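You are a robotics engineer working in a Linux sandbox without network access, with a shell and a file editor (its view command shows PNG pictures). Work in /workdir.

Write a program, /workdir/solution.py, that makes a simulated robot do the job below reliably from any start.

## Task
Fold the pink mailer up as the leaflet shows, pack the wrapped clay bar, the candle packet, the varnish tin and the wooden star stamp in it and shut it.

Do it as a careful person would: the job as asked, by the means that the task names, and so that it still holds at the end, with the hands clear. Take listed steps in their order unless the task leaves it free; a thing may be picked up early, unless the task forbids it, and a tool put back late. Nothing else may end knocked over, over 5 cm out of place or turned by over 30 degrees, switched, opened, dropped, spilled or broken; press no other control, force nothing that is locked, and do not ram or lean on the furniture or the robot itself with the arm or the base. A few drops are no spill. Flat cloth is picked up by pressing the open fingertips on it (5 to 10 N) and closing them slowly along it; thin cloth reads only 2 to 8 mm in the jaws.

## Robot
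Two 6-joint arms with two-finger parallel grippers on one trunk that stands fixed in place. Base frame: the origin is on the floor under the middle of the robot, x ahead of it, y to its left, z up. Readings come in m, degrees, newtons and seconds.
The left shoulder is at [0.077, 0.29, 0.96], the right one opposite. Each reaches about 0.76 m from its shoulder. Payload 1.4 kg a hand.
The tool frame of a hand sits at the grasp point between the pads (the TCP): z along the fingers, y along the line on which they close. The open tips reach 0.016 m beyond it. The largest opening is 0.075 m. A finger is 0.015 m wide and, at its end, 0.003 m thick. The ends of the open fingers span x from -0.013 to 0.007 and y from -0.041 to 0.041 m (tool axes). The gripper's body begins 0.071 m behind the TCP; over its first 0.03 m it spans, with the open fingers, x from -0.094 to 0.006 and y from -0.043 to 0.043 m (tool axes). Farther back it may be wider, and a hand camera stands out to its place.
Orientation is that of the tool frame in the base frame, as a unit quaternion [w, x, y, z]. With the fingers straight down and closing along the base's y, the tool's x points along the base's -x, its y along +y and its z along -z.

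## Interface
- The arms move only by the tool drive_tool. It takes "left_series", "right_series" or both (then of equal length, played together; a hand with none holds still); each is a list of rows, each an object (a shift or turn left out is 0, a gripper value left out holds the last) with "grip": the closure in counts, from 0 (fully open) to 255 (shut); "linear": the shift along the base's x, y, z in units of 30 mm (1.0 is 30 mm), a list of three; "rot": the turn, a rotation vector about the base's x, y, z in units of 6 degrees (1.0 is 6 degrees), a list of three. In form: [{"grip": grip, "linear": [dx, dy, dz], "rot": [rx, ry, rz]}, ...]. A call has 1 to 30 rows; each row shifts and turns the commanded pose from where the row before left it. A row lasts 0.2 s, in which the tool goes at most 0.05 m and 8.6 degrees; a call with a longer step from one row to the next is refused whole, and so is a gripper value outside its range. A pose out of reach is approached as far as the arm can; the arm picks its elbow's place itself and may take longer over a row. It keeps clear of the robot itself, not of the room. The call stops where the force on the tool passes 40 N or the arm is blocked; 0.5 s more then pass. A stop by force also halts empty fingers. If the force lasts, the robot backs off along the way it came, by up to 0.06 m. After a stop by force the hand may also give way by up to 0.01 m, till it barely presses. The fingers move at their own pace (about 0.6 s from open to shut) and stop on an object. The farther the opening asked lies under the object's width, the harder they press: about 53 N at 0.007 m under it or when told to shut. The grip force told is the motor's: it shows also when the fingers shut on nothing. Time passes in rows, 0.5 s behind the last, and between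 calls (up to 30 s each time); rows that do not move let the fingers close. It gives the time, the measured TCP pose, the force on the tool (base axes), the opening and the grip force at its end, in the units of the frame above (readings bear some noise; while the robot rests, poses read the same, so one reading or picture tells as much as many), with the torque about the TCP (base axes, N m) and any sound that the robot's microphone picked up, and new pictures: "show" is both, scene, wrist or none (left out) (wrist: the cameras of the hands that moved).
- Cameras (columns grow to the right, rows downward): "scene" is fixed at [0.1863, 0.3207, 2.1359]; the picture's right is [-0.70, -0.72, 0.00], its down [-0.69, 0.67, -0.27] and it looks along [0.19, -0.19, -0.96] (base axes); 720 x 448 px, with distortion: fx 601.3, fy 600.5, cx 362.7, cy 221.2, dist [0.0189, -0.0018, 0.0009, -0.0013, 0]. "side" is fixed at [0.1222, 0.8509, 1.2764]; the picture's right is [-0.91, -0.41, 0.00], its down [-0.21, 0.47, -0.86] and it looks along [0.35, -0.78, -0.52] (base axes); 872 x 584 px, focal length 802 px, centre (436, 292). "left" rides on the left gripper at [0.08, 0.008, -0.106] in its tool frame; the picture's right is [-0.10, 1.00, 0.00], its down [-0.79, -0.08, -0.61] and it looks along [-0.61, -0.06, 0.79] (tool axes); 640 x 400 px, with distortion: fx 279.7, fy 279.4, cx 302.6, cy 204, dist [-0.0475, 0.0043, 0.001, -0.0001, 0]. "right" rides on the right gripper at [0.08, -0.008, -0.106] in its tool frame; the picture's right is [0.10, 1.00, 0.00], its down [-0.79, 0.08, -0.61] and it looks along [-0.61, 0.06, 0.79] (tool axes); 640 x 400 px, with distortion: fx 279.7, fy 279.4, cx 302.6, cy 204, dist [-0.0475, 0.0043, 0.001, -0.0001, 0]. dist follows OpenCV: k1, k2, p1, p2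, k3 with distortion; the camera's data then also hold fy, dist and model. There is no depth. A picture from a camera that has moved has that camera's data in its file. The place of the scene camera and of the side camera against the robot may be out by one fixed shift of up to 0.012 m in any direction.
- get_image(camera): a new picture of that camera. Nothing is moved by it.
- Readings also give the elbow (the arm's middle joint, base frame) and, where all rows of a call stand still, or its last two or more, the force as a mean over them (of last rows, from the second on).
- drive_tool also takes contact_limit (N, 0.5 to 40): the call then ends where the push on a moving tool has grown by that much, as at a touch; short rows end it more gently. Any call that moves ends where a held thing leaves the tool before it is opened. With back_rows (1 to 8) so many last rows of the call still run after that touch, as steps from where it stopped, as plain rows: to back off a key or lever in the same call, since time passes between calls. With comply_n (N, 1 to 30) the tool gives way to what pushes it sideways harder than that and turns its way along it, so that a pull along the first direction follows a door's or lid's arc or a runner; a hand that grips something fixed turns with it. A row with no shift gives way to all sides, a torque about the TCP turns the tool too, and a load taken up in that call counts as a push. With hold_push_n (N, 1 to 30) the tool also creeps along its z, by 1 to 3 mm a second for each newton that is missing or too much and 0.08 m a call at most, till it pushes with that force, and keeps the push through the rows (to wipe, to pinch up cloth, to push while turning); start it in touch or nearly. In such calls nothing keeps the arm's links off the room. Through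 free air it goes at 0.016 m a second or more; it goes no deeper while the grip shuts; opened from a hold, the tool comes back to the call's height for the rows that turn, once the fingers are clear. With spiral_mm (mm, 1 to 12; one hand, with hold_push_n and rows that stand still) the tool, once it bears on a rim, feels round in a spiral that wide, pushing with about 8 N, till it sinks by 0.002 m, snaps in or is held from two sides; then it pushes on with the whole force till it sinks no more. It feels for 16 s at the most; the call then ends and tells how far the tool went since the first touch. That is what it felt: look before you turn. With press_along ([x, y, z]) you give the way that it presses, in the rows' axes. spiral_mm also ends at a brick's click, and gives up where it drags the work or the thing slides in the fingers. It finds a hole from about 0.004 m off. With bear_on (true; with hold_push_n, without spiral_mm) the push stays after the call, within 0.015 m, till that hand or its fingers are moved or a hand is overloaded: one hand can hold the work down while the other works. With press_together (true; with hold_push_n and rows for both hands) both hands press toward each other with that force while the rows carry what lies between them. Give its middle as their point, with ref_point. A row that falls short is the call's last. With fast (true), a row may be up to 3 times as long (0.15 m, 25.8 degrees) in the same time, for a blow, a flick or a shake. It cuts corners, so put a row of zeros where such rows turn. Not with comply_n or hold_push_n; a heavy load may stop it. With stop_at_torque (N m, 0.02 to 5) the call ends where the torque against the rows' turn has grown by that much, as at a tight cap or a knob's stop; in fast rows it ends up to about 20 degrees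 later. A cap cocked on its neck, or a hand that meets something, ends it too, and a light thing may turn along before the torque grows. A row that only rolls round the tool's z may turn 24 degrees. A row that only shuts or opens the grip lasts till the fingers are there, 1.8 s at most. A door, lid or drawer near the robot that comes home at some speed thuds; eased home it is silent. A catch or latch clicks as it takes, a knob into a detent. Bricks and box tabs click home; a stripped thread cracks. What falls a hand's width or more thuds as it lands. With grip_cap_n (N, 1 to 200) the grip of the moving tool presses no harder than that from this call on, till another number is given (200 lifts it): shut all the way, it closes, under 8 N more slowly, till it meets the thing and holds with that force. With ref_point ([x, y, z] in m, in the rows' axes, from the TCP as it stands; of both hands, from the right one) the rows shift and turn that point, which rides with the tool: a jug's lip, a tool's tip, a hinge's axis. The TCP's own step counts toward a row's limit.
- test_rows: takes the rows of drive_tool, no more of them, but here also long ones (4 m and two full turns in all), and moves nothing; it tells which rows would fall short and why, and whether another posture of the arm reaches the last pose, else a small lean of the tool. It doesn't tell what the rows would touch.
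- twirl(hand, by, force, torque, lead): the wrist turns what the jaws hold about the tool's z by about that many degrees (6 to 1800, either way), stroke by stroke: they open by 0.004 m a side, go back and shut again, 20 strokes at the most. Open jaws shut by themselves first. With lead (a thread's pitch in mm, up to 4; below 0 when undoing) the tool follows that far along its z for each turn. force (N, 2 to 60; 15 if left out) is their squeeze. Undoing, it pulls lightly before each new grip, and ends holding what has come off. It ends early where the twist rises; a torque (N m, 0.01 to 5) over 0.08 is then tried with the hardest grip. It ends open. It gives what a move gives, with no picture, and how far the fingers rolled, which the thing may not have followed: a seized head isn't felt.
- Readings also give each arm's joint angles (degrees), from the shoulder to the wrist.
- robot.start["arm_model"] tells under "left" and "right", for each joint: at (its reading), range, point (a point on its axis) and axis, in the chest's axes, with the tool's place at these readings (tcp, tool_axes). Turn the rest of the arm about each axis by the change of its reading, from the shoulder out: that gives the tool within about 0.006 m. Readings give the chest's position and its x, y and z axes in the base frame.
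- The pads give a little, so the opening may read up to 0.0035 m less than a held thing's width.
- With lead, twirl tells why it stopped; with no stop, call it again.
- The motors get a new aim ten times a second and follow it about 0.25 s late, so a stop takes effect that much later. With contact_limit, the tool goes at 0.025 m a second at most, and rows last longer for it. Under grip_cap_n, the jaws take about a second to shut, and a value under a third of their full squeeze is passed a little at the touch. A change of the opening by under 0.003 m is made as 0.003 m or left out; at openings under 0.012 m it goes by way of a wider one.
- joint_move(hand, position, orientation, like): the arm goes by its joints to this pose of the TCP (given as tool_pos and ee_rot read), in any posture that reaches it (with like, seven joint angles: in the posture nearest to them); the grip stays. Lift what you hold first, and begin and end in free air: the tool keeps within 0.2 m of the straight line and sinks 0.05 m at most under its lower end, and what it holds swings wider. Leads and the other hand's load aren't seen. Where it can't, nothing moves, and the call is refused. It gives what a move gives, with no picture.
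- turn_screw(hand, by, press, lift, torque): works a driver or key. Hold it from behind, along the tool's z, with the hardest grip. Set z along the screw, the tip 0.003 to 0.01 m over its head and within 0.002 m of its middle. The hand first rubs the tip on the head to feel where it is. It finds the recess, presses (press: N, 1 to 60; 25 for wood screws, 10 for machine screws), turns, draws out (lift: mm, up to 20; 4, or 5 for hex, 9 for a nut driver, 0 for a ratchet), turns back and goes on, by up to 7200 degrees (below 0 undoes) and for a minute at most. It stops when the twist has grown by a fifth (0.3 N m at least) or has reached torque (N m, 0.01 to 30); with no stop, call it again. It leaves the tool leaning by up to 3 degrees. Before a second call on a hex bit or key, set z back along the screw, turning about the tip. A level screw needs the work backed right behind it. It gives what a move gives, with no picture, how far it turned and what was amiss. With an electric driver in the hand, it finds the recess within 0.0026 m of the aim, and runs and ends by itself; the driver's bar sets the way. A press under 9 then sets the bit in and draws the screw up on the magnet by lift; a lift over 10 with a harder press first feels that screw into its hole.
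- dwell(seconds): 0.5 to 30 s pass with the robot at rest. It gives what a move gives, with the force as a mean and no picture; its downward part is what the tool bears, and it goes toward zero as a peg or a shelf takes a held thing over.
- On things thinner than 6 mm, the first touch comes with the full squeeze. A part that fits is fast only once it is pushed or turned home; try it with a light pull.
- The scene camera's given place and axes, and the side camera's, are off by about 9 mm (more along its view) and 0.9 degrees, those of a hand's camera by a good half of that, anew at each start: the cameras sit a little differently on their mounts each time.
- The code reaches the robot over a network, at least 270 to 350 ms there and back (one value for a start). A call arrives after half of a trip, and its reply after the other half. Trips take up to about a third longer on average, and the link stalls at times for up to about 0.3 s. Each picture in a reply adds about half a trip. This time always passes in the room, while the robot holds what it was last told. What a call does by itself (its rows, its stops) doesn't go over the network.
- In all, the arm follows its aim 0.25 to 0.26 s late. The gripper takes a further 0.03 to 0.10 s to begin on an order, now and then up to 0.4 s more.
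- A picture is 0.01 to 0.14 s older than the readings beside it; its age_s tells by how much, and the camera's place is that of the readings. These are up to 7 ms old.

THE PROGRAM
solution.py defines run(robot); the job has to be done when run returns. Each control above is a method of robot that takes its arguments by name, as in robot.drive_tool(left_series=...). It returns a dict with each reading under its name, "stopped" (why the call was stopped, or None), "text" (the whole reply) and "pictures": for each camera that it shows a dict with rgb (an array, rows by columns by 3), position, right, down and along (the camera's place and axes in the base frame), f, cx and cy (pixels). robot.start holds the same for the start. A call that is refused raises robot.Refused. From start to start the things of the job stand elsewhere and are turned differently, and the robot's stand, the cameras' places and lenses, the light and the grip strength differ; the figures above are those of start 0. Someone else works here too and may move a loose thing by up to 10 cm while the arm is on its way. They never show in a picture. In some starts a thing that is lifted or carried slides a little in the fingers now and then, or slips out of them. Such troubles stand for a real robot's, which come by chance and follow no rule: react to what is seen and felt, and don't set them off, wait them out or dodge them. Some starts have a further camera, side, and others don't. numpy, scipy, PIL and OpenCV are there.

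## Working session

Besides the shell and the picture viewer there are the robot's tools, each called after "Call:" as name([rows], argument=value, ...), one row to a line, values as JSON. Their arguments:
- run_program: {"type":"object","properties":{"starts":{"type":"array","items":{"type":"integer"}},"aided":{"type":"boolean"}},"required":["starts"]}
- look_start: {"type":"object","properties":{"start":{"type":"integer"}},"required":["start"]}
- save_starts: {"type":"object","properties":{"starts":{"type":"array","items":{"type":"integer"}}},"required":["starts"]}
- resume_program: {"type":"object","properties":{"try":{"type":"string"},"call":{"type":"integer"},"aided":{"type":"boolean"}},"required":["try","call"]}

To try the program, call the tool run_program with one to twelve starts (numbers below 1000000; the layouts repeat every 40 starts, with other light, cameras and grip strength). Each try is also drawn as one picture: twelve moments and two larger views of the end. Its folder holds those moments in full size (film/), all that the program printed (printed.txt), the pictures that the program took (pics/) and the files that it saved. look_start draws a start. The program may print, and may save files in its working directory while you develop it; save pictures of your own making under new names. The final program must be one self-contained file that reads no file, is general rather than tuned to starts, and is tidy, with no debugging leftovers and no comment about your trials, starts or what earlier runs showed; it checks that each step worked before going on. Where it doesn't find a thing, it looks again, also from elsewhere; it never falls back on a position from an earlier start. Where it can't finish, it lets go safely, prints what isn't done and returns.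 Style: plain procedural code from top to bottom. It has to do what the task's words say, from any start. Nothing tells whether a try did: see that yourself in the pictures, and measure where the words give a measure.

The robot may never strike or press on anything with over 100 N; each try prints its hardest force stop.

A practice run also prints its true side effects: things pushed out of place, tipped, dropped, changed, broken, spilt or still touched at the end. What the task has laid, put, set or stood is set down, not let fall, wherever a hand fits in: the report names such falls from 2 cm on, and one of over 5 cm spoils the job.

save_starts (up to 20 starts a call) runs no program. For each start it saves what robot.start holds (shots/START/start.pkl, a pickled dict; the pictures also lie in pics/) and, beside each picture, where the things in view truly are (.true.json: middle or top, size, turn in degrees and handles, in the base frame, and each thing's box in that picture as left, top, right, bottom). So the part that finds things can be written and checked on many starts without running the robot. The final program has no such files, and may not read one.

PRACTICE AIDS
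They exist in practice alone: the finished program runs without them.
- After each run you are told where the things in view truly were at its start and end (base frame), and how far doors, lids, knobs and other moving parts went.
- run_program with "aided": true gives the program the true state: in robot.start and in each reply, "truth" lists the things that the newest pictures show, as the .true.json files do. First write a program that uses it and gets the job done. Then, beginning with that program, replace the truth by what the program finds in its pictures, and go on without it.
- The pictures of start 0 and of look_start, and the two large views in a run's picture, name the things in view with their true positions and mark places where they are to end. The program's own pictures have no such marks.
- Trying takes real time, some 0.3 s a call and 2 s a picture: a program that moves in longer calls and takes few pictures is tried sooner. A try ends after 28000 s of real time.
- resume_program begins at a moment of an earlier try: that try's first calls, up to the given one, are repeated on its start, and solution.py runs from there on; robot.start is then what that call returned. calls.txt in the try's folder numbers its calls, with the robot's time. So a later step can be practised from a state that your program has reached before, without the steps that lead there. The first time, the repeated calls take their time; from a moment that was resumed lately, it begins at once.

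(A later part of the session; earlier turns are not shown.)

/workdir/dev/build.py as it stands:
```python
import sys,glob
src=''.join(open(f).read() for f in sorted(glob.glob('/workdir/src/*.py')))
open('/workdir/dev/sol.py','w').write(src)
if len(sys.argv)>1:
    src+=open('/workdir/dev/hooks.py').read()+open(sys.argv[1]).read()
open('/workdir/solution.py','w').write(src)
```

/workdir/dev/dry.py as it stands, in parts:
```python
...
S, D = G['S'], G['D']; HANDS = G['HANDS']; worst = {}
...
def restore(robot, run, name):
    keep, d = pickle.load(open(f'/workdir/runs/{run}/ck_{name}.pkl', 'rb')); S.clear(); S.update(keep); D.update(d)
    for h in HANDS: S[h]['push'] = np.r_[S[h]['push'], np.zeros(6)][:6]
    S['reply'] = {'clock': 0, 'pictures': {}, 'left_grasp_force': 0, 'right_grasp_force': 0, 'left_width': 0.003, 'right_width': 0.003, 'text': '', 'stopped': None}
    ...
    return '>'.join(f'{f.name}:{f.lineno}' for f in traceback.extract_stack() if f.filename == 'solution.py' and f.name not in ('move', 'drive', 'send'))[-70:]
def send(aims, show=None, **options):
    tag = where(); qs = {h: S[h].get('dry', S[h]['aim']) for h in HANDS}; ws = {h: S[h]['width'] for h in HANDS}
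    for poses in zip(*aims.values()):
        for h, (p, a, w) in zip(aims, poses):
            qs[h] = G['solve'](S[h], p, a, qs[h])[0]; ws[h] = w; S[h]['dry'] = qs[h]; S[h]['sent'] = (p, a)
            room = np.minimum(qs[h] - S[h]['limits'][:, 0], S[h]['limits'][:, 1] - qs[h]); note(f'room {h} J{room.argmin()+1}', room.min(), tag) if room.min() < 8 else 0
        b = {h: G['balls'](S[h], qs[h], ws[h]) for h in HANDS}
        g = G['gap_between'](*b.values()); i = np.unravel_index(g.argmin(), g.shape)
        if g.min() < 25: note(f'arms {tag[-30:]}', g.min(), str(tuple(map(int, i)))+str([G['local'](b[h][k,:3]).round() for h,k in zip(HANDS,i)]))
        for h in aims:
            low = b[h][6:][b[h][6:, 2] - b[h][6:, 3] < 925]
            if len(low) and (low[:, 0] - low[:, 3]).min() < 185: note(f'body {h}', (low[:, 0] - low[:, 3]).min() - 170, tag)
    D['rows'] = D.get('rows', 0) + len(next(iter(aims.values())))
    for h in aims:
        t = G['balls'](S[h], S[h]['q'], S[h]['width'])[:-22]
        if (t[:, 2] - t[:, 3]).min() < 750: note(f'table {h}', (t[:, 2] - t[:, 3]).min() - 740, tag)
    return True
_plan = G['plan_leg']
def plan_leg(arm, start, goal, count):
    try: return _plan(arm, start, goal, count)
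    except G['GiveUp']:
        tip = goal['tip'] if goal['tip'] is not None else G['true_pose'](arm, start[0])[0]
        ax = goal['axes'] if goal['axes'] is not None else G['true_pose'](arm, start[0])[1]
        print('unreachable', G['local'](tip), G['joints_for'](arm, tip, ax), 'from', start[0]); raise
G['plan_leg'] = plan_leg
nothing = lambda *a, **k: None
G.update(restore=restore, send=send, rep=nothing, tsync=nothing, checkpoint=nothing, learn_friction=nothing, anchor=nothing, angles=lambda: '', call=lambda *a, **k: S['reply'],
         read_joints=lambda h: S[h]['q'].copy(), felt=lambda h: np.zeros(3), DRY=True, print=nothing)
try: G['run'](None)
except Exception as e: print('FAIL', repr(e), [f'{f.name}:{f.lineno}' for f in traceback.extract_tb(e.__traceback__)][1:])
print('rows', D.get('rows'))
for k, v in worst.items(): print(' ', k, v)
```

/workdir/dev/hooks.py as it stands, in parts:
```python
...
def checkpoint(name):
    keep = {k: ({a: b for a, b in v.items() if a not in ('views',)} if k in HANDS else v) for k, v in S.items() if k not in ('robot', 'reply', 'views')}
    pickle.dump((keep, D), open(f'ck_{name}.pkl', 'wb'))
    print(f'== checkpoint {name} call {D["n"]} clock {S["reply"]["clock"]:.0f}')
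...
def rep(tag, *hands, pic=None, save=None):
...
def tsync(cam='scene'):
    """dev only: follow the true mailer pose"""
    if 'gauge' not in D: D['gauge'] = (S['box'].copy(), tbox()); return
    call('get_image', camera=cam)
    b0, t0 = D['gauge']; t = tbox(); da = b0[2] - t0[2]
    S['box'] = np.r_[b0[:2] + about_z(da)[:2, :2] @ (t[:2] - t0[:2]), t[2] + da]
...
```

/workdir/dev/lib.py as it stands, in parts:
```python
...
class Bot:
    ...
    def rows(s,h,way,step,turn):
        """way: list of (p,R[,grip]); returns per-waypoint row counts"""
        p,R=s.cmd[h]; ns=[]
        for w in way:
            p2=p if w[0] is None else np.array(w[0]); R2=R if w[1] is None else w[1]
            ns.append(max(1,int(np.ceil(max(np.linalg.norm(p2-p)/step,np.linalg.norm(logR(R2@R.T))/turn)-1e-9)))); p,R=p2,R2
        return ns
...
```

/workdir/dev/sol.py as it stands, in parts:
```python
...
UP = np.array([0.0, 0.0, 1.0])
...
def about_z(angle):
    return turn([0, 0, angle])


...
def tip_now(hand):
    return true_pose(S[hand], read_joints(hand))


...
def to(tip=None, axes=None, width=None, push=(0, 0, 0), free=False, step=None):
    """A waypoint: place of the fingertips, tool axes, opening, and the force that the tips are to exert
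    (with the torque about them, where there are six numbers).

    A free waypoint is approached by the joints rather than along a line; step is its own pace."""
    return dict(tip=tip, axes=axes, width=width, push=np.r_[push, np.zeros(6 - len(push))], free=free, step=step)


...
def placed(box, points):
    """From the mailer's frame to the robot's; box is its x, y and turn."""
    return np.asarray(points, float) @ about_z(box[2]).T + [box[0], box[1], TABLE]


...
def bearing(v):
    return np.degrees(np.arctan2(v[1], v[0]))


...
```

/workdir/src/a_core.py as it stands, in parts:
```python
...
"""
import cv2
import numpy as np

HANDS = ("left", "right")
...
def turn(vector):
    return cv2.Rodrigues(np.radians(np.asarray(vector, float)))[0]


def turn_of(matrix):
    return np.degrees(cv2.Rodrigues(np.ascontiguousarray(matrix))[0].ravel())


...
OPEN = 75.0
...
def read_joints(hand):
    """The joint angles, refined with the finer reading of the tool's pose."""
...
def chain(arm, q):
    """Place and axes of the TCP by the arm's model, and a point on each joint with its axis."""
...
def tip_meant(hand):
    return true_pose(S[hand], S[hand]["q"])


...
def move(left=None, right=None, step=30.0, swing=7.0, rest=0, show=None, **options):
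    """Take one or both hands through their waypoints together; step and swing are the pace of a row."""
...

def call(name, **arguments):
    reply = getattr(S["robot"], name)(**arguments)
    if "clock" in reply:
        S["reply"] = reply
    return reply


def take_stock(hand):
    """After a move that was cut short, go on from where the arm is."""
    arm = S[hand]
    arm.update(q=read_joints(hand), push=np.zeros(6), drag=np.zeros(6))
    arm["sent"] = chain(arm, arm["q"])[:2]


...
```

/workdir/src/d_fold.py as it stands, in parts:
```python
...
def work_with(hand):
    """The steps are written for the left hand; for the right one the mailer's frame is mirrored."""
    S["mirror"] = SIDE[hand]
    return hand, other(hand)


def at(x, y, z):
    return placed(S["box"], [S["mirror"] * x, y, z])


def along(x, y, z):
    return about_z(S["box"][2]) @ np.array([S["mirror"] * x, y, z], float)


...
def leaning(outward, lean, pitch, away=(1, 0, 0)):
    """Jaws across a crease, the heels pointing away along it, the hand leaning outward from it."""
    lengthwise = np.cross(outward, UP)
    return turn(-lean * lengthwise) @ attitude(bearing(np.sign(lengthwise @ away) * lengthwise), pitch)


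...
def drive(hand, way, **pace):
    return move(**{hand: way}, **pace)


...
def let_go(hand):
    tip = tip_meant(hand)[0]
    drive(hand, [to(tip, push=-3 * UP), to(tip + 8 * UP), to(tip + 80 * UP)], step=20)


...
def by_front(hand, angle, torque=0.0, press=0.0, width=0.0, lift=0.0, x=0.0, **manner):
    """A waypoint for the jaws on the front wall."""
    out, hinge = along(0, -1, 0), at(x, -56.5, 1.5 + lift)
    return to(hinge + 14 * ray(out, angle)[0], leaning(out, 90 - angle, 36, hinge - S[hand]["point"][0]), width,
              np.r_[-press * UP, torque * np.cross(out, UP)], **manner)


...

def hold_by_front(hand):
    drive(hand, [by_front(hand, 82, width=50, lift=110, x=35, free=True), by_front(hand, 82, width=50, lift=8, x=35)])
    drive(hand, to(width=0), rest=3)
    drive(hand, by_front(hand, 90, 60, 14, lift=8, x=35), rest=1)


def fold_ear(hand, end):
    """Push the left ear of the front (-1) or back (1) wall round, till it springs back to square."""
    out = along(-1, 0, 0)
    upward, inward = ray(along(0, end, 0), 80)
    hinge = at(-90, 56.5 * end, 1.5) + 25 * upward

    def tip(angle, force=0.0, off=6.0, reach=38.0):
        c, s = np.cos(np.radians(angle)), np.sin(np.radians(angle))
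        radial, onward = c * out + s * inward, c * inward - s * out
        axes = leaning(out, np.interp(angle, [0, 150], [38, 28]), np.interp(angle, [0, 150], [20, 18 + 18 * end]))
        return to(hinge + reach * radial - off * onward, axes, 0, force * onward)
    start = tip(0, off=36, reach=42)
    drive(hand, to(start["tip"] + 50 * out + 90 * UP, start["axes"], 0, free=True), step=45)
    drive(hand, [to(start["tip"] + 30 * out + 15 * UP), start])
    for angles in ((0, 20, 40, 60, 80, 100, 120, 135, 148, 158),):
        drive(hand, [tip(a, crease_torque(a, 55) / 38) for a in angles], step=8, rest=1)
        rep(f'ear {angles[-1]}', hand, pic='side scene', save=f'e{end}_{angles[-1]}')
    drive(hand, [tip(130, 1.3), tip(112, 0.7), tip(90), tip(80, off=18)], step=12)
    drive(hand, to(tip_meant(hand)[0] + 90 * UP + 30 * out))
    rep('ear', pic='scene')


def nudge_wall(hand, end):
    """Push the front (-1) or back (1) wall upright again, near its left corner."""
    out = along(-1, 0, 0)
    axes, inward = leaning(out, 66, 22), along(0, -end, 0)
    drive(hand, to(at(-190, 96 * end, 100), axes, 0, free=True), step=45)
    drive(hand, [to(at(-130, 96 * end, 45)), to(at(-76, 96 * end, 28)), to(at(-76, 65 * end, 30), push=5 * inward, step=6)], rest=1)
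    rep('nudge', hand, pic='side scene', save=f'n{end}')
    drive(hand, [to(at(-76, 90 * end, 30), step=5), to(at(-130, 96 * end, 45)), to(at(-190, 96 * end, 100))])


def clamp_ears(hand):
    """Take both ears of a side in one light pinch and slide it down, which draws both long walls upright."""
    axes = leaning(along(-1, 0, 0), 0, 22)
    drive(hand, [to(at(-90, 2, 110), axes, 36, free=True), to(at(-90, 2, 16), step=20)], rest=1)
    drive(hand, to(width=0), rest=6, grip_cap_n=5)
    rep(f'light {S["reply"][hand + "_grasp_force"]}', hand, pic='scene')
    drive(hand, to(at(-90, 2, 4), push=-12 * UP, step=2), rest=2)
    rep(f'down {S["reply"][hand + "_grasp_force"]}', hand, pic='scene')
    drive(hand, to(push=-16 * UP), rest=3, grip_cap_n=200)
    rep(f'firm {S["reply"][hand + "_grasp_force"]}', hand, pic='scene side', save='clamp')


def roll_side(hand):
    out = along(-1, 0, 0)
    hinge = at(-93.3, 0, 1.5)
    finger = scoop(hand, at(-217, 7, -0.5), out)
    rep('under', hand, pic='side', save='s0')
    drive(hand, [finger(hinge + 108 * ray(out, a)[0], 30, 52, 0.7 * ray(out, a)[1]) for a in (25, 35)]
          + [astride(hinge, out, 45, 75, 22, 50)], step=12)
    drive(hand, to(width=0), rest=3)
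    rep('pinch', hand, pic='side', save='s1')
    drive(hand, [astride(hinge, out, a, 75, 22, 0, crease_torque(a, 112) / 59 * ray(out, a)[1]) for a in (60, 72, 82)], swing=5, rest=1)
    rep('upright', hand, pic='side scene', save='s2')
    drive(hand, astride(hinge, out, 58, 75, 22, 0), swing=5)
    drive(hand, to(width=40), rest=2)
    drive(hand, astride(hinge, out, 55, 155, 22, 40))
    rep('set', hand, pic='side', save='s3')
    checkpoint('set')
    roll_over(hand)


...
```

```bash
cd /workdir; cat runs/050*/out.txt | sed -E 's/ R\[[^]]*\]//g; s/ +/ /g'
```

```text
[172] roll |l [-91.6 0.2 60.8] e[-2.3 0.3 1.9] F[ 5 2 -3] w66 | M[436. 7. -88.] z1 t0 LT=15 LI=12 LO=94 LFE=113 LBE=105 F=79 B=74 RFE=-1 RBE=-10
[175] roll |l [-91.4 0.7 45.8] e[-2.1 0.8 -2.2] F[ 1 0 -10] w40 | M[436. 7. -88.] z1 t0 LT=61 LO=92 LFE=98 LI=10 LBE=102 F=78 B=74 RFE=-1 RBE=-10
[178] roll |l [-92.1 -1.1 43. ] e[-2.8 -1. -4. ] F[ 1 0 -19] w38 | M[436. 7. -88.] z1 t0 LT=69 LO=90 LFE=98 LI=10 LBE=102 F=79 B=74 RFE=-1 RBE=-10
[181] roll |l [-92.4 -2.3 40.7] e[-3.1 -2.2 -5.8] F[ 2 1 -25] w38 | M[436. 7. -88.] z1 t0 LT=68 LO=91 LFE=100 LI=14 LBE=104 F=79 B=75 RFE=-1 RBE=-10
[184] roll |l [-91.8 -1.8 40.3] e[-2.5 -1.7 -6.2] F[ 1 1 -25] w38 | M[436. 7. -88.] z1 t0 LT=69 LO=93 LFE=103 LI=15 LBE=107 F=79 B=76 RFE=-1 RBE=-10
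[187] roll |l [-90.3 -1.7 54.6] e[-6.9 -1.6 8.7] F[ 7 3 -19] w29 | M[436. 7. -88.] z1 t0 LT=70 LO=95 LI=10 LFE=121 LBE=113 F=78 B=78 RFE=-1 RBE=-10
[190] roll |l [-91.3 -3.1 60.8] e[-9.9 -2.9 20.9] F[ 6 4 -26] w29 | M[436. 7. -88.] z1 t0 LT=72 LI=15 LO=95 LFE=120 LBE=114 F=78 B=79 RFE=-1 RBE=-10
[193] roll |l [-91.3 -2.8 63.1] e[-11.9 -2.7 37.1] F[ 5 4 -21] w31 | M[436. 7. -88.] z1 t0 LT=74 LI=14 LO=94 LFE=120 LBE=116 F=79 B=80 RFE=-1 RBE=-10
[196] roll |l [-92.4 -3.7 59.3] e[-13.1 -3.6 44.3] F[ 6 6 -30] w31 | M[436. 7. -88.] z1 t0 LT=75 LI=14 LO=94 LFE=121 LBE=117 F=80 B=80 RFE=-1 RBE=-10
[199] shut |l [-80.4 0.6 63.6] e[ 9.9 0.7 48.6] F[ 2 7 -23] w0 | M[436. 7. -88.] z1 t0 LT=80 LI=6 LO=94 LFE=121 LBE=118 F=81 B=81 RFE=-1 RBE=-10
[203] | M[436. 7. -88.] z1 t0 LI=1 F=79 B=78 LT=46 RFE=-1 LFE=86 RBE=-10 LBE=80 LO=54
```

```bash
cd /workdir; export OMP_NUM_THREADS=1 OPENBLAS_NUM_THREADS=1
python3 - <<'E'
import re
s=open('src/d_fold.py').read()
a=s.index('def clamp_ears'); b=s.index('def roll_side')
s=s[:a]+'''def clamp_ears(hand):
    """Take both ears of a side in one light pinch and slide it down, which draws both long walls upright."""
    axes = leaning(along(-1, 0, 0), 0, 46)
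    drive(hand, [to(at(-90, 16, 110), axes, 36, free=True), to(at(-90, 16, 25), step=20)], rest=1)
    drive(hand, to(width=0), rest=8, grip_cap_n=7)
    rep(f'light {S["reply"][hand + "_grasp_force"]}', hand, pic='scene')
    drive(hand, to(at(-90, 16, 8), push=-14 * UP, step=2), rest=2)
    rep(f'down {S["reply"][hand + "_grasp_force"]}', hand, pic='scene')
    drive(hand, to(push=-16 * UP), rest=3, grip_cap_n=200)
    rep(f'firm {S["reply"][hand + "_grasp_force"]}', hand, pic='scene side', save='clamp')


'''+s[b:]
open('src/d_fold.py','w').write(s)
E
cat > dev/e3.py <<'E'
def run(robot):
    restore(robot,'049_start13','ears')
    hand, holder = work_with('right')
    tsync()
    clamp_ears(hand)
    let_go(holder)
    checkpoint('clamp')
    hand, holder = work_with('left')
    D['tolerant']=True
    roll_side(hand)
    rep('',pic='side scene',save='E'); checkpoint('side')
E
python3 dev/build.py dev/e3.py; python3 dev/dry.py; python3 -c "
import pickle
k,d=pickle.load(open('runs/049_start13/ck_ears.pkl','rb')); print(k['box'], d.get('gauge'))"
```

```text
rows 214
[436.10021053  -3.91340722 -89.71232362] (array([ 462.79987819, -114.7607245 ,  -85.71232362]), array([ 466., -103.,  -84.]))
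```

Call:
resume_program(try="049_start13", call=172, aided=true)

```text
start 13: the program ran to its end; ended at 421 s after 51 calls; force stops 0; side effects: kit box is still touched; kit box right front ear is still touched; kit box right back ear is still touched; picture: runs/051_start13/film.png
truly, at the start (base frame, m): pink mailer middle [0.466, -0.103, 0.741], turned -84.0 degrees; wrapped clay bar middle [0.591, 0.197, 0.749], turned 14.0 degrees; pink mailer inside top [0.47, -0.103, 0.743], turned -84.0 degrees; candle packet middle [0.428, 0.214, 0.749], turned 76.0 degrees; varnish tin middle [0.506, -0.365, 0.749], turned 58.0 degrees; wooden star stamp middle [0.551, -0.446, 0.749], turned -12.0 degrees; pink mailer right front ear middle [0.393, -0.226, 0.741], turned to -0.0 degrees (shut 90.0, open 0.0); pink mailer front wall middle [0.381, -0.112, 0.741], turned to 0.0 degrees (shut 90.0, open 0.0); pink mailer right outer wall middle [0.478, -0.225, 0.741], turned to -0.0 degrees (shut 90.0, open 0.0); pink mailer right wall top middle [0.482, -0.258, 0.741], turned to 0.0 degrees (shut 90.0, open 0.0); pink mailer right inner wall middle [0.485, -0.29, 0.741], turned to 0.0 degrees (shut 90.0, open 0.0); pink mailer left front ear middle [0.37, 0.003, 0.741], turned to -0.0 degrees (shut 90.0, open 0.0); pink mailer right back ear middle [0.562, -0.209, 0.741], turned to 0.0 degrees (shut 90.0, open 0.0); pink mailer left wall top middle [0.45, 0.052, 0.741], turned to 0.0 degrees (shut 90.0, open 0.0); pink mailer left outer wall middle [0.454, 0.019, 0.741], turned to -0.0 degrees (shut 90.0, open 0.0); pink mailer left inner wall middle [0.447, 0.084, 0.741], turned to 0.0 degrees (shut 90.0, open 0.0)
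truly, at the end (base frame, m): pink mailer middle [0.444, 0.01, 0.743], turned -87.0 degrees; wrapped clay bar middle [0.586, 0.223, 0.749], turned -13.0 degrees; pink mailer inside top [0.448, 0.01, 0.744], turned -87.0 degrees; candle packet middle [0.484, 0.25, 0.749], turned 120.0 degrees; varnish tin middle [0.506, -0.365, 0.749], turned 58.0 degrees; wooden star stamp middle [0.551, -0.446, 0.749], turned -12.0 degrees; pink mailer right back ear middle [0.481, -0.079, 0.77], turned to 89.9 degrees (shut 90.0, open 0.0); pink mailer right outer wall middle [0.452, -0.113, 0.742], turned to 0.9 degrees (shut 90.0, open 0.0); pink mailer right front ear middle [0.413, -0.083, 0.773], turned to 89.9 degrees (shut 90.0, open 0.0); pink mailer right wall top middle [0.454, -0.146, 0.742], turned to 0.1 degrees (shut 90.0, open 0.0); pink mailer left inner wall middle [0.438, 0.112, 0.808], turned to 67.6 degrees (shut 90.0, open 0.0); pink mailer left wall top middle [0.437, 0.139, 0.794], turned to 38.3 degrees (shut 90.0, open 0.0); pink mailer right inner wall middle [0.456, -0.178, 0.742], turned to 0.1 degrees (shut 90.0, open 0.0); pink mailer left lid wing middle [0.529, 0.117, 0.847], turned to 0.0 degrees (shut 90.0, open 0.0); pink mailer back wall middle [0.501, 0.013, 0.772], turned to 89.7 degrees (shut 90.0, open 0.0); pink mailer left front ear middle [0.402, 0.099, 0.775], turned to 85.8 degrees (shut 90.0, open 0.0)
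truly, parts that move: pink mailer right front ear turns from 90 (shut) to 0 (open) degrees: -0 at the start, -1.2 to 172 on the way, 89.9 at the end; pink mailer front wall turns from 90 (shut) to 0 (open) degrees: 0 at the start, 0 to 92.4 on the way, 80.7 at the end; pink mailer right outer wall turns from 90 (shut) to 0 (open) degrees: -0 at the start, -0 to 0.9 on the way, 0.9 at the end; pink mailer right wall top turns from 90 (shut) to 0 (open) degrees: 0 at the start, -0.1 to 0.1 on the way, 0.1 at the end; pink mailer right inner wall turns from 90 (shut) to 0 (open) degrees: 0 at the start, 0 to 0.1 on the way, 0.1 at the end; pink mailer left front ear turns from 90 (shut) to 0 (open) degrees: -0 at the start, -0 to 97.1 on the way, 85.8 at the end; pink mailer right back ear turns from 90 (shut) to 0 (open) degrees: 0 at the start, -9.6 to 151.2 on the way, 89.9 at the end; pink mailer left wall top turns from 90 (shut) to 0 (open) degrees: 0 at the start, -2.6 to 71.1 on the way, 38.3 at the end
```

```bash
cd /workdir; cat runs/051*/out.txt | sed -E 's/ R\[[^]]*\]//g; s/ +/ /g'
```

```text
[176] light 33.7 |r [91.3 13.5 20.4] e[ 1.2 -2.3 -4.5] F[ 0 -1 2] w2 | M[441. 7. -86.] z1 t0 RBE=90 RFE=89 F=79 B=76 LFE=85 LBE=80
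[178] down 8.3 |r [91.6 4.6 2.6] e[ 1.6 -11.3 -5.3] F[ 0 4 -16] w3 | M[441. 7. -86.] z1 t0 RBE=89 RFE=89 F=79 B=90 LFE=85 LBE=80
[181] firm 54.0 |r [91.9 2.5 1.1] e[ 1.8 -13.3 -6.8] F[ 0 4 -18] w2 | M[441. 7. -86.] z1 t0 RBE=89 RFE=89 F=79 B=90 LFE=85 LBE=80
== checkpoint clamp call 182 clock 359
[184] seat |l [-193.7 -6.1 2.8] e[ 0.7 0.7 -0.7] F[ 4 0 -9] w50 | 
[185] top |l [-187.9 0.4 32.7] e[ 1.4 -0.5 2.3] F[ 1 -3 9] w50 | 
[187] under |l [-189. -3.2 43. ] e[-6.1 -4.2 -9.2] F[2 0 3] w50 | M[441. 7. -86.] z1 t0 LI=7 RBE=89 RFE=89 LT=7 LO=9 B=90 F=79
[190] pinch |l [-164.8 3.2 40.3] e[-18.4 3.4 -14.1] F[4 0 1] w2 | M[442. 7. -86.] z1 t0 LI=7 RBE=90 LT=20 RFE=90 LO=22 LBE=82 LFE=85
[193] upright |l [-95.7 5.4 85.1] e[8.1 5.5 9.4] F[ 3 0 -5] w2 | M[443. 6. -87.] z1 t0 LI=-7 RBE=90 LT=-3 RFE=90 LO=90 LFE=90 LBE=90
[197] set |l [-181.8 7.1 133.6] e[0.5 7.2 5.1] F[-3 -3 4] w40 | M[443. 6. -87.] z1 t0 RBE=90 RFE=90 B=90 F=79 LT=5
== checkpoint set call 197 clock 387
[201] roll |l [-105.5 -1.5 63.8] e[-0.2 -1.4 2.9] F[ 3 2 -1] w73 | M[444. 7. -87.] z1 t0 LT=9 RBE=90 RFE=90 LI=3 LO=90 LFE=90 LBE=90
[204] roll |l [-74.5 -0.1 61. ] e[-1.1 0. 1.6] F[ 4 1 -5] w70 | M[444. 7. -87.] z1 t0 LT=46 LI=12 RBE=90 RFE=90 LO=90 LFE=92 LBE=90
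[207] roll |l [-71.7 0.6 52.2] e[-0.8 0.7 -1.2] F[ 2 0 -8] w53 | M[444. 6. -87.] z1 t0 LT=71 LI=23 RBE=90 RFE=90 LO=90 LFE=97 LBE=90
[210] roll |l [-71.9 -0.4 33.5] e[-0. -0.2 -4.5] F[ 0 -2 1] w47 | M[444. 7. -87.] z1 t0 LI=63 LT=67 LO=90 RBE=90 LFE=94 RFE=90 LBE=90 F=79
[213] roll |l [-80.1 -5.2 5. ] e[ -3.7 -5.1 -12. ] F[ 0 0 -6] w38 | M[444. 7. -87.] z1 t0 LO=88 LI=92 LFE=89 RBE=90 RFE=90 LT=60 LBE=89 F=80
 ! 214 drive_tool stopped in row 4 (left hand): the held thing left the tool; the commanded pose is now the measured one
[216] roll |l [-82.2 -5. 5.2] e[0. 0. 0.] F[-1 0 -1] w27 | M[444. 7. -87.] z2 t0 LO=89 LI=103 LFE=89 RBE=90 RFE=90 LT=58 LBE=90 F=80
[219] shut |l [-92.3 -5.6 6.2] e[-1.9 -5.5 -8.7] F[-1 0 1] w8 | M[444. 7. -86.] z2 t0 LO=90 LI=121 LFE=90 RBE=90 RFE=90 LT=58 LBE=90
[223] | M[444. 10. -87.] z3 t1 RBE=90 RO=1 RFE=90 LI=68 LT=38 LFE=86 B=90
== checkpoint side call 223 clock 420
```

```bash
cd /workdir; export OMP_NUM_THREADS=1 OPENBLAS_NUM_THREADS=1
python3 - <<'E'
s=open('src/d_fold.py').read()
s=s.replace('''    drive(hand, [to(at(-90, 16, 110), axes, 36, free=True), to(at(-90, 16, 25), step=20)], rest=1)
    drive(hand, to(width=0), rest=8, grip_cap_n=7)''','''    drive(hand, [to(at(-90, 18, 110), axes, 36, free=True), to(at(-90, 18, 28), step=20)], rest=1)
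    drive(hand, to(width=0), rest=12, grip_cap_n=6)''')
s=s.replace("to(at(-90, 16, 8), push=-14 * UP, step=2)","to(at(-90, 12, 10), push=-12 * UP, step=2)")
s=s.replace("drive(hand, by_front(hand, 90, 60, 14, lift=8, x=35), rest=1)","drive(hand, by_front(hand, 91, 100, 12, lift=8, x=35), rest=1)")
open('src/d_fold.py','w').write(s)
E
cat > dev/e3.py <<'E'
def run(robot):
    restore(robot,'049_start13','ears')
    hand, holder = work_with('right')
    tsync()
    let_go(holder)
    hold_by_front(holder)
    rep('held',holder,pic='scene')
    clamp_ears(hand)
    drive(holder, to(width=40), rest=2)
    drive(holder, by_front(holder, 90, width=40, lift=90, x=35))
    rep('free',hand,pic='scene')
    checkpoint('clamp')
    hand, holder = work_with('left')
    D['tolerant']=True
    tsync()
    roll_side(hand)
    rep('',pic='side scene',save='E'); checkpoint('side')
E
python3 dev/build.py dev/e3.py; python3 dev/dry.py
```

```text
rows 258
```

Call:
resume_program(try="049_start13", call=172, aided=true)

```text
start 13: the program crashed; ended at 388 s after 23 calls; force stops 0; side effects: kit box is still touched; kit box right front ear is still touched; kit box right back ear is still touched; kit box right side is still touched; kit box front is still touched; picture: runs/052_start13/film.png
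truly, at the start (base frame, m): pink mailer middle [0.466, -0.103, 0.741], turned -84.0 degrees; wrapped clay bar middle [0.591, 0.197, 0.749], turned 14.0 degrees; pink mailer inside top [0.47, -0.103, 0.743], turned -84.0 degrees; candle packet middle [0.428, 0.214, 0.749], turned 76.0 degrees; varnish tin middle [0.506, -0.365, 0.749], turned 58.0 degrees; wooden star stamp middle [0.551, -0.446, 0.749], turned -12.0 degrees; pink mailer right front ear middle [0.393, -0.226, 0.741], turned to -0.0 degrees (shut 90.0, open 0.0); pink mailer front wall middle [0.381, -0.112, 0.741], turned to 0.0 degrees (shut 90.0, open 0.0); pink mailer right outer wall middle [0.478, -0.225, 0.741], turned to -0.0 degrees (shut 90.0, open 0.0); pink mailer right wall top middle [0.482, -0.258, 0.741], turned to 0.0 degrees (shut 90.0, open 0.0); pink mailer right inner wall middle [0.485, -0.29, 0.741], turned to 0.0 degrees (shut 90.0, open 0.0); pink mailer left front ear middle [0.37, 0.003, 0.741], turned to -0.0 degrees (shut 90.0, open 0.0); pink mailer right back ear middle [0.562, -0.209, 0.741], turned to 0.0 degrees (shut 90.0, open 0.0); pink mailer left wall top middle [0.45, 0.052, 0.741], turned to 0.0 degrees (shut 90.0, open 0.0); pink mailer left outer wall middle [0.454, 0.019, 0.741], turned to -0.0 degrees (shut 90.0, open 0.0); pink mailer left inner wall middle [0.447, 0.084, 0.741], turned to 0.0 degrees (shut 90.0, open 0.0)
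truly, at the end (base frame, m): pink mailer middle [0.442, 0.004, 0.741], turned -86.0 degrees; wrapped clay bar middle [0.586, 0.223, 0.749], turned -13.0 degrees; pink mailer inside top [0.446, 0.005, 0.743], turned -86.0 degrees; candle packet middle [0.484, 0.25, 0.749], turned 120.0 degrees; varnish tin middle [0.506, -0.365, 0.749], turned 58.0 degrees; wooden star stamp middle [0.551, -0.446, 0.749], turned -12.0 degrees; pink mailer right front ear middle [0.417, -0.088, 0.769], turned to 89.5 degrees (shut 90.0, open 0.0); pink mailer right back ear middle [0.478, -0.084, 0.769], turned to 89.4 degrees (shut 90.0, open 0.0); pink mailer right outer wall middle [0.45, -0.118, 0.742], turned to 0.1 degrees (shut 90.0, open 0.0); pink mailer right wall top middle [0.452, -0.151, 0.742], turned to -0.1 degrees (shut 90.0, open 0.0); pink mailer left inner wall middle [0.43, 0.192, 0.742], turned to -0.3 degrees (shut 90.0, open 0.0); pink mailer left wall top middle [0.432, 0.16, 0.742], turned to -0.6 degrees (shut 90.0, open 0.0); pink mailer right inner wall middle [0.454, -0.183, 0.742], turned to 0.0 degrees (shut 90.0, open 0.0); pink mailer front wall middle [0.386, 0.001, 0.771], turned to 91.3 degrees (shut 90.0, open 0.0); pink mailer back wall middle [0.497, 0.008, 0.771], turned to 92.4 degrees (shut 90.0, open 0.0); pink mailer left outer wall middle [0.434, 0.127, 0.742], turned to 0.5 degrees (shut 90.0, open 0.0)
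truly, parts that move: pink mailer right front ear turns from 90 (shut) to 0 (open) degrees: -0 at the start, -0 to 94.4 on the way, 89.5 at the end; pink mailer front wall turns from 90 (shut) to 0 (open) degrees: 0 at the start, 0 to 91.3 on the way, 91.3 at the end; pink mailer right outer wall turns from 90 (shut) to 0 (open) degrees: -0 at the start, -0 to 0.1 on the way, 0.1 at the end; pink mailer right wall top turns from 90 (shut) to 0 (open) degrees: 0 at the start, -0.1 to 0 on the way, -0.1 at the end; pink mailer right inner wall turns from 90 (shut) to 0 (open) degrees: 0 at the start, 0 to 0 on the way, 0 at the end; pink mailer left front ear turns from 90 (shut) to 0 (open) degrees: -0 at the start, -0 to 84.8 on the way, 84.7 at the end; pink mailer right back ear turns from 90 (shut) to 0 (open) degrees: 0 at the start, 0 to 91.6 on the way, 89.4 at the end; pink mailer left wall top turns from 90 (shut) to 0 (open) degrees: 0 at the start, -0.6 to 0 on the way, -0.6 at the end
Traceback (most recent call last):
  File "solution.py", line 1048, in run
    roll_side(hand)
    ~~~~~~~~~^^^^^^
  File "solution.py", line 917, in roll_side
    drive(hand, [finger(hinge + 108 * ray(out, a)[0], 30, 52, 0.7 * ray(out, a)[1]) for a in (25, 35)]
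                 ~~~~~~^^^^^^^^^^^^^^^^^^^^^^^^^^^^^^^^^^^^^^^^^^^^^^^^^^^^^^^^^^^^
TypeError: 'NoneType' object is not callable
```

```bash
cd /workdir; cat runs/052*/out.txt | sed -E 's/ R\[[^]]*\]//g; s/ +/ /g'
```

```text
[178] held |l [-38. -56.8 18.1] e[-2.9 -0.5 -5.3] F[-2 -1 -7] w2 | M[442. 4. -86.] z1 t0 F=91 LFE=85 LBE=80 B=75 RFE=94
[181] light 8.1 |r [91.5 16.1 24.4] e[ 1.4 -1.7 -3.5] F[0 0 0] w3 | M[442. 4. -86.] z1 t0 RBE=92 RFE=92 F=91 LFE=85 B=75 LBE=80
[183] down 8.4 |r [91.6 5.6 4.6] e[ 1.5 -6.3 -5.3] F[ 0 -1 -9] w3 | M[442. 4. -86.] z1 t0 RFE=90 RBE=90 F=91 LFE=85 LBE=80 B=92
[186] firm 54.7 |r [92.7 3. 2. ] e[ 2.6 -8.8 -7.8] F[ 0 -1 -13] w2 | M[442. 4. -86.] z1 t0 RFE=89 RBE=89 F=91 LFE=85 LBE=80 B=92
[189] free |r [92.7 3. 2. ] e[ 2.6 -8.8 -7.8] F[ 0 -1 -13] w2 | M[442. 4. -86.] z1 t0 RFE=90 RBE=89 F=91 LFE=85 B=92 LBE=80
== checkpoint clamp call 189 clock 372
[192] seat |l [-193.8 -8.4 3. ] e[ 0.5 -1.6 -0.6] F[ 4 0 -9] w50 | 
[193] top |l [-170. -2.6 38.9] e[19.5 -3.5 8.5] F[-2 -2 7] w50 | 
[195] under |l [-209.7 0.5 54.1] e[ 4.8 -0.5 4.7] F[-1 -1 1] w50 | M[442. 4. -86.] z1 t0 RFE=90 RBE=89 LT=-1 F=91 B=92
```

```bash
cd /workdir; export OMP_NUM_THREADS=1 OPENBLAS_NUM_THREADS=1
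python3 - <<'E'
s=open('src/a_core.py').read()
a=s.index('def send('); b=s.index('def call(')
s=s[:a]+'''def send(aims, show=None, **options):
    """Command the poses in turn; False where the move was cut short."""
    series, leads_to = {hand: [] for hand in aims}, []
    for k, poses in enumerate(zip(*aims.values())):
        steps = [(place - S[hand]["sent"][0], turn_of(axes @ S[hand]["sent"][1].T))
                 for hand, (place, axes, _) in zip(aims, poses)]
        parts = int(max(max(np.linalg.norm(d) / 49.5, np.linalg.norm(r) / 8.5) for d, r in steps)) + 1
        leads_to += [k] * parts
        for hand, (place, axes, width), (d, r) in zip(aims, poses, steps):
            series[hand] += [dict(linear=(d / parts / 30).tolist(), rot=(r / parts / 6).tolist(),
                                  grip=int(round(255 * (1 - width / OPEN))))] * parts
            S[hand]["sent"] = (place, axes)
    for first in range(0, len(leads_to), 30):
        extra = dict(show=show) if show and first + 30 >= len(leads_to) else {}
        reply = call("drive_tool", **{hand + "_series": rows[first:first + 30] for hand, rows in series.items()}, **extra, **options)
        lost = re.search(r"row (\\d+).*left the tool", reply["text"])
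        if lost:
            last = {hand: S[hand]["sent"] + (S[hand]["width"],) for hand in HANDS}
            for hand in HANDS:
                S[hand]["sent"] = chain(S[hand], read_joints(hand))[:2]
            reached = leads_to[min(first + int(lost[1]), len(leads_to) - 1)]
            return (all(send({hand: [last[hand]] * 2}) for hand in HANDS if hand not in aims)
                    and send({hand: poses[reached:] for hand, poses in aims.items()}, show, **options))
        if reply["stopped"] or "out of reach" in reply["text"]:
            for hand in HANDS:
                take_stock(hand)
            return False
    return True


'''+s[b:]
s=s.replace('import cv2\n','import re\n\nimport cv2\n')
open('src/a_core.py','w').write(s)
s=open('src/d_fold.py').read()
a=s.index('def roll_side')
s=s[:a]+'''def roll_side(hand, holder):
    """Raise the left side wall and roll its inner half over the ears, while the holder has the far side."""
    out = along(-1, 0, 0)
    hinge, crease = at(-93.3, 0, 0), np.cross(out, UP)
    grip, level = tip_meant(holder)

    def jaws(outer, inner, push=(0, 0), **manner):
        """Both fingertips are given by their way inward from the wall's foot and their height."""
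        span = np.subtract(inner, outer)
        middle = np.add(inner, outer) / 2
        return to(hinge - middle[0] * out + middle[1] * UP, leaning(out, bearing(span), 20), np.linalg.norm(span),
                  push[1] * UP - push[0] * out, **manner)

    def under(way, height, **manner):
        return to(hinge + way * out + height * UP, leaning(out, 60, 20), 0, **manner)
    drive(hand, under(170, 70, free=True), step=45)
    move(**{hand: under(160, 16), holder: to(grip, turn(9 * crease) @ level, push=np.r_[-10 * UP, 100 * crease])}, step=15, swing=3, rest=1)
    rep('tilt', hand, holder, pic='side', save='t0')
    drive(hand, under(105, 18), step=12)
    rep('under', hand, holder, pic='side', save='t1')
    move(**{hand: under(92, 50), holder: to(grip, level, push=np.r_[-14 * UP, -400 * crease])}, step=8)
    rep('lift', hand, holder, pic='side', save='t2')
    for way in ([jaws((-90, 22), (-70, 65), (0.5, 1))],
                [jaws((-60, 20), (-32, 80), (1, 0.5)), jaws((-28, 28), (4, 94), (1.5, 0))],
                [jaws((-12, 30), (26, 94), (2, -1)), jaws((-2, 32), (42, 87), (2, -2))],
                [jaws((-2, 40), (47, 76), (1.5, -3)), jaws((-2, 44), (47, 63), (1, -3))],
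                [jaws((-2, 44), (47, 52), (0, -3)), jaws((-2, 38), (45, 38), (0, -3))],
                [jaws((-2, 26), (41, 26), (0, -3)), jaws((-2, 20), (36, 20), (0, -2))],
                [jaws((-2, 18), (24, 18), (0, -2))]):
        drive(hand, way, step=5, swing=4, rest=2)
        rep('roll', hand, pic='side scene', save=f'r{D["n"]}')
    drive(hand, jaws((3, 18), (3.01, 18), (0, -2)), rest=5)
    rep('shut', hand, pic='side scene', save=f'r{D["n"]}')
    drive(hand, jaws((-10, 18), (17, 18)), rest=2)
    drive(hand, jaws((-10, 120), (17, 120)))
'''
open('src/d_fold.py','w').write(s)
E
cat > dev/e3.py <<'E'
def run(robot):
    restore(robot,'052_start13','clamp')
    hand, holder = work_with('left')
    D['tolerant']=True
    tsync()
    roll_side(hand, holder)
    rep('',pic='side scene',save='E'); checkpoint('side')
E
python3 dev/build.py dev/e3.py; python3 dev/dry.py
```

```text
rows 103
```

Call:
resume_program(try="052_start13", call=189, aided=true)

```text
start 13: the program ran to its end; ended at 425 s after 40 calls; force stops 0; side effects: kit box is still touched; kit box right front ear is still touched; kit box right back ear is still touched; kit box front is still touched; picture: runs/053_start13/film.png
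truly, at the start (base frame, m): pink mailer middle [0.466, -0.103, 0.741], turned -84.0 degrees; wrapped clay bar middle [0.591, 0.197, 0.749], turned 14.0 degrees; pink mailer inside top [0.47, -0.103, 0.743], turned -84.0 degrees; candle packet middle [0.428, 0.214, 0.749], turned 76.0 degrees; varnish tin middle [0.506, -0.365, 0.749], turned 58.0 degrees; wooden star stamp middle [0.551, -0.446, 0.749], turned -12.0 degrees; pink mailer right front ear middle [0.393, -0.226, 0.741], turned to -0.0 degrees (shut 90.0, open 0.0); pink mailer front wall middle [0.381, -0.112, 0.741], turned to 0.0 degrees (shut 90.0, open 0.0); pink mailer right outer wall middle [0.478, -0.225, 0.741], turned to -0.0 degrees (shut 90.0, open 0.0); pink mailer right wall top middle [0.482, -0.258, 0.741], turned to 0.0 degrees (shut 90.0, open 0.0); pink mailer right inner wall middle [0.485, -0.29, 0.741], turned to 0.0 degrees (shut 90.0, open 0.0); pink mailer left front ear middle [0.37, 0.003, 0.741], turned to -0.0 degrees (shut 90.0, open 0.0); pink mailer right back ear middle [0.562, -0.209, 0.741], turned to 0.0 degrees (shut 90.0, open 0.0); pink mailer left wall top middle [0.45, 0.052, 0.741], turned to 0.0 degrees (shut 90.0, open 0.0); pink mailer left outer wall middle [0.454, 0.019, 0.741], turned to -0.0 degrees (shut 90.0, open 0.0); pink mailer left inner wall middle [0.447, 0.084, 0.741], turned to 0.0 degrees (shut 90.0, open 0.0)
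truly, at the end (base frame, m): pink mailer middle [0.451, -0.005, 0.741], turned -87.0 degrees; wrapped clay bar middle [0.586, 0.223, 0.749], turned -13.0 degrees; pink mailer inside top [0.455, -0.005, 0.743], turned -87.0 degrees; candle packet middle [0.484, 0.25, 0.749], turned 120.0 degrees; varnish tin middle [0.506, -0.365, 0.749], turned 58.0 degrees; wooden star stamp middle [0.551, -0.446, 0.749], turned -12.0 degrees; pink mailer right front ear middle [0.424, -0.096, 0.769], turned to 91.6 degrees (shut 90.0, open 0.0); pink mailer right back ear middle [0.486, -0.093, 0.769], turned to 91.5 degrees (shut 90.0, open 0.0); pink mailer right outer wall middle [0.457, -0.128, 0.742], turned to 0.4 degrees (shut 90.0, open 0.0); pink mailer right wall top middle [0.459, -0.161, 0.742], turned to -0.1 degrees (shut 90.0, open 0.0); pink mailer right inner wall middle [0.46, -0.193, 0.742], turned to 0.0 degrees (shut 90.0, open 0.0); pink mailer front wall middle [0.395, -0.008, 0.771], turned to 91.1 degrees (shut 90.0, open 0.0); pink mailer left lid wing middle [0.532, 0.103, 0.846], turned to 0.0 degrees (shut 90.0, open 0.0); pink mailer back wall middle [0.506, -0.002, 0.771], turned to 91.6 degrees (shut 90.0, open 0.0); pink mailer left front ear middle [0.415, 0.085, 0.769], turned to 85.8 degrees (shut 90.0, open 0.0); pink mailer left inner wall middle [0.443, 0.155, 0.781], turned to 0.9 degrees (shut 90.0, open 0.0)
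truly, parts that move: pink mailer right front ear turns from 90 (shut) to 0 (open) degrees: -0 at the start, -0 to 94.4 on the way, 91.6 at the end; pink mailer front wall turns from 90 (shut) to 0 (open) degrees: 0 at the start, 0 to 91.3 on the way, 91.1 at the end; pink mailer right outer wall turns from 90 (shut) to 0 (open) degrees: -0 at the start, -0 to 7.6 on the way, 0.4 at the end; pink mailer right wall top turns from 90 (shut) to 0 (open) degrees: 0 at the start, -0.1 to 0 on the way, -0.1 at the end; pink mailer right inner wall turns from 90 (shut) to 0 (open) degrees: 0 at the start, 0 to 0 on the way, 0 at the end; pink mailer left front ear turns from 90 (shut) to 0 (open) degrees: -0 at the start, -0 to 97.2 on the way, 85.8 at the end; pink mailer right back ear turns from 90 (shut) to 0 (open) degrees: 0 at the start, 0 to 91.6 on the way, 91.5 at the end; pink mailer left wall top turns from 90 (shut) to 0 (open) degrees: 0 at the start, -0.1 to 129.4 on the way, 123.8 at the end
```

```bash
cd /workdir; cat runs/053*/out.txt | sed -E 's/ R\[[^]]*\]//g; s/ +/ /g'
```

```text
[193] tilt |l [-253.8 -3.3 13.1] e[-0.5 -3.2 -2.8] F[ 2 2 -1] w0 |r [90.9 6.7 7.2] e[ 3.8 -4.2 -2.5] F[ -2 4 -14] w2 | M[442. 4. -86.] z14 t8 RFE=89 RBE=89 RO=8 F=91 B=92
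[195] under |l [-199.3 -4. 17.5] e[-1. -3.9 -0.5] F[ 2 2 -1] w0 |r [91.1 6.7 7.1] e[ 4. -4.3 -2.7] F[ -2 3 -11] w2 | M[442. 4. -86.] z14 t8 RFE=89 RBE=89 RO=8 F=91 B=92
[197] lift |l [-190.9 -1.2 41.1] e[-5.6 -1.1 -8.8] F[2 1 1] w0 |r [88.7 3.4 4. ] e[ 1.6 -7.5 -5.7] F[ 3 -5 -5] w2 | M[442. 5. -86.] z2 t0 LI=14 RFE=90 RBE=90 RO=1 LT=28 LO=7 F=91 B=92
[200] roll |l [-177.4 -0.3 41.5] e[-4.1 -0.3 -2. ] F[4 2 2] w48 | M[442. 5. -86.] z1 t0 RFE=90 LI=12 RBE=90 RO=1 LT=63 LO=7 LFE=85 LBE=81
[203] roll |l [-131.6 8.3 41.9] e[-26.3 8.4 -19.1] F[13 3 0] w74 | M[446. -4. -86.] z1 t0 LI=2 RFE=91 RBE=91 RO=1 LT=50 LO=4 LBE=80 LFE=85
[206] roll |l [-117. 12.7 32.4] e[-43.7 12.8 -27. ] F[14 1 -3] w71 | M[450. -8. -87.] z1 t0 LI=2 RFE=91 RBE=91 LT=63 LBE=80 LFE=85 F=91
 ! 207 drive_tool stopped in row 10 (left hand): the held thing left the tool; the commanded pose is now the measured one
[211] roll |l [-114.2 7.2 30.9] e[-43.4 7.3 -22.5] F[ 8 -3 -2] w54 | M[450. -8. -87.] z1 t0 LI=4 RFE=91 RBE=91 LT=69 LO=12 LFE=85 LBE=82
[214] roll |l [-110.3 4.9 31.7] e[-38.5 5. -6.3] F[ 6 -3 4] w47 | M[450. -8. -87.] z1 t0 LI=6 RFE=91 RBE=91 LT=83 LO=17 LFE=90 LBE=87
[217] roll |l [-110.7 4. 18.2] e[-34.3 4.1 -1.8] F[ 5 0 -8] w38 | M[450. -8. -87.] z1 t0 LI=7 LO=6 RFE=91 RBE=91 LT=123 LFE=97 LBE=85
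[220] roll |l [-113. 3.4 18.4] e[-30.6 3.5 0.4] F[ 4 0 -10] w25 | M[450. -8. -87.] z1 t0 RFE=91 RBE=91 LT=129 LFE=86 LBE=80
[223] shut |l [-131.6 3. 26.1] e[-41.3 3.1 8.2] F[ 6 1 -15] w3 | M[450. -8. -87.] z1 t0 LI=-5 RFE=91 RBE=91 LT=106 LFE=86 LBE=80
 ! 225 drive_tool stopped in row 4 (left hand): the held thing left the tool; the commanded pose is now the measured one
[229] | M[451. -5. -87.] z1 t0 RFE=92 RBE=92 F=91 B=92 LFE=86 LI=1
== checkpoint side call 229 clock 424
```

```bash
cd /workdir; export OMP_NUM_THREADS=1 OPENBLAS_NUM_THREADS=1
python3 - <<'E'
s=open('src/d_fold.py').read()
a=s.index('def hold_by_front'); b=s.index('def fold_ear')
s=s[:a]+'''def take_hold(hand):
    """Note how the box lies in a hand that has gripped it."""
    tip, axes = tip_now(hand)
    S["hold"] = (hand, axes.T @ (placed(S["box"], [0, 0, 0]) - tip), axes.T @ about_z(S["box"][2])[:, 0])


def follow_hold():
    hand, middle, right = S["hold"]
    tip, axes = tip_now(hand)
    S["box"] = np.r_[(tip + axes @ middle)[:2], bearing(axes @ right)]


def hold_by_front(hand):
    drive(hand, by_front(hand, 76, width=56, lift=110, x=35, free=True), step=45)
    drive(hand, by_front(hand, 76, width=56, lift=10, x=35))
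    drive(hand, to(width=0), rest=3)
    drive(hand, by_front(hand, 80, 0, 12, lift=10, x=35), rest=1)
    take_hold(hand)


def release_front(hand):
    tip, axes = tip_meant(hand)
    drive(hand, to(tip), rest=1)
    drive(hand, to(width=40), rest=2)
    drive(hand, to(tip + 90 * UP))


'''+s[b:]
a=s.index('def roll_side')
s=s[:a]+'''def beside(way, height, push=(0, 0), **manner):
    """A waypoint for the shut fingers, so far outside the foot of the left wall and so high."""
    out = along(-1, 0, 0)
    return to(at(-93.3 - way, 0, height), leaning(out, 60, 20), 0, push[1] * UP - push[0] * out, **manner)


def raise_side(hand, holder):
    """The holder tilts the box, so that a finger gets under the left flap and can push it upright."""
    crease, pivot = np.cross(along(-1, 0, 0), UP), at(93.3, 0, 0)
    (grip, level), push, tilt = tip_meant(holder), S[holder]["push"], turn(9 * crease)
    drive(hand, beside(170, 70, free=True), step=45)
    move(**{hand: beside(160, 16), holder: to(pivot + tilt @ (grip - pivot), tilt @ level, push=-2 * UP)}, step=15, swing=3, rest=1)
    rep('tilt', hand, holder, pic='side', save='t0')
    drive(hand, beside(105, 18), step=12)
    move(**{hand: [beside(92, 50), beside(84, 58, (0.5, 1))], holder: [to(grip, level, push=-2 * UP), to(grip, push=push)]}, step=8)
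    rep('lift', hand, holder, pic='side', save='t1')
    drive(hand, [beside(62, 76, (1, 1)), beside(35, 88, (1.5, 0.5)), beside(0, 92, (2, 0))], step=12, rest=1)
    rep('raised', hand, holder, pic='side', save='t2')
    drive(hand, [beside(45, 80), beside(90, 55), beside(135, 60), beside(150, 140)], step=20)


def roll_side(hand):
    """Roll the inner half of the left wall over the ears, and squeeze it home."""
    out = along(-1, 0, 0)
    hinge = at(-93.3, 0, 0)

    def jaws(outer, inner, push=(0, 0), **manner):
        """Both fingertips are given by their way inward from the wall's foot and their height."""
        span = np.subtract(inner, outer)
        middle = np.add(inner, outer) / 2
        return to(hinge - middle[0] * out + middle[1] * UP, leaning(out, bearing(span), 20), np.linalg.norm(span),
                  push[1] * UP - push[0] * out, **manner)
    drive(hand, beside(150, 140, free=True), step=45)
    drive(hand, [beside(150, 25), beside(85, 25)], step=20)
    for way in ([jaws((-90, 22), (-70, 65), (0.5, 1))],
                [jaws((-60, 20), (-32, 80), (1, 0.5)), jaws((-28, 28), (4, 94), (1.5, 0))],
                [jaws((-12, 30), (26, 94), (2, -1)), jaws((-2, 32), (42, 87), (2, -2))],
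                [jaws((-2, 40), (47, 76), (1.5, -3)), jaws((-2, 44), (47, 63), (1, -3))],
                [jaws((-2, 44), (47, 52), (0, -3)), jaws((-2, 38), (45, 38), (0, -3))],
                [jaws((-2, 26), (41, 26), (0, -3)), jaws((-2, 20), (36, 20), (0, -2))],
                [jaws((-2, 18), (24, 18), (0, -2))]):
        drive(hand, way, step=5, swing=4, rest=2)
        rep('roll', hand, pic='side scene', save=f'r{D["n"]}')
    drive(hand, jaws((3, 18), (3.01, 18), (0, -2)), rest=5)
    rep('shut', hand, pic='side scene', save=f'r{D["n"]}')
    drive(hand, jaws((-10, 18), (17, 18)), rest=2)
    drive(hand, jaws((-10, 120), (17, 120)))
'''
s=s.replace("drive(hand, [to(at(-130, 96 * end, 45)), to(at(-76, 96 * end, 28)), to(at(-76, 65 * end, 30), push=5 * inward, step=6)], rest=1)","drive(hand, [to(at(-130, 96 * end, 45)), to(at(-76, 96 * end, 28)), to(at(-76, 65 * end, 30), push=4 * inward, step=6)], rest=1)")
open('src/d_fold.py','w').write(s)
E
cat > dev/e3.py <<'E'
def chk(tag):
    follow_hold(); a=S['box'].copy(); tsync(); print('   box',tag,a,'err',a-S['box']); S['box']=a
def run(robot):
    restore(robot,'045_start13','A')
    hand, holder = work_with('right')
    let_go(hand); drive(hand, to(at(-200,0,150)))
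    tsync()
    hold_by_front(holder)
    fold_ear(hand,-1); fold_ear(hand,1); chk('ears')
    raise_side(hand, holder); chk('raised')
    release_front(holder)
    checkpoint('half')
    hand, holder = work_with('left')
    drive(hand, to(at(-200,0,150)))
    hold_by_front(holder)
    fold_ear(hand,-1); fold_ear(hand,1); chk('ears')
    nudge_wall(hand,1); chk('nudge')
    raise_side(hand, holder); chk('raised')
    checkpoint('raised')
    drive(holder, by_front(holder, 91, 100, 12, lift=10, x=35), rest=1)
    clamp_ears(hand)
    take_hold(hand)
    release_front(holder); chk('clamp')
    checkpoint('clamp')
    hand, holder = work_with('right')
    D['tolerant']=True
    roll_side(hand)
    rep('',pic='side scene',save='E'); checkpoint('side')
E
python3 dev/build.py dev/e3.py; python3 dev/dry.py
```

```text
rows 546
```

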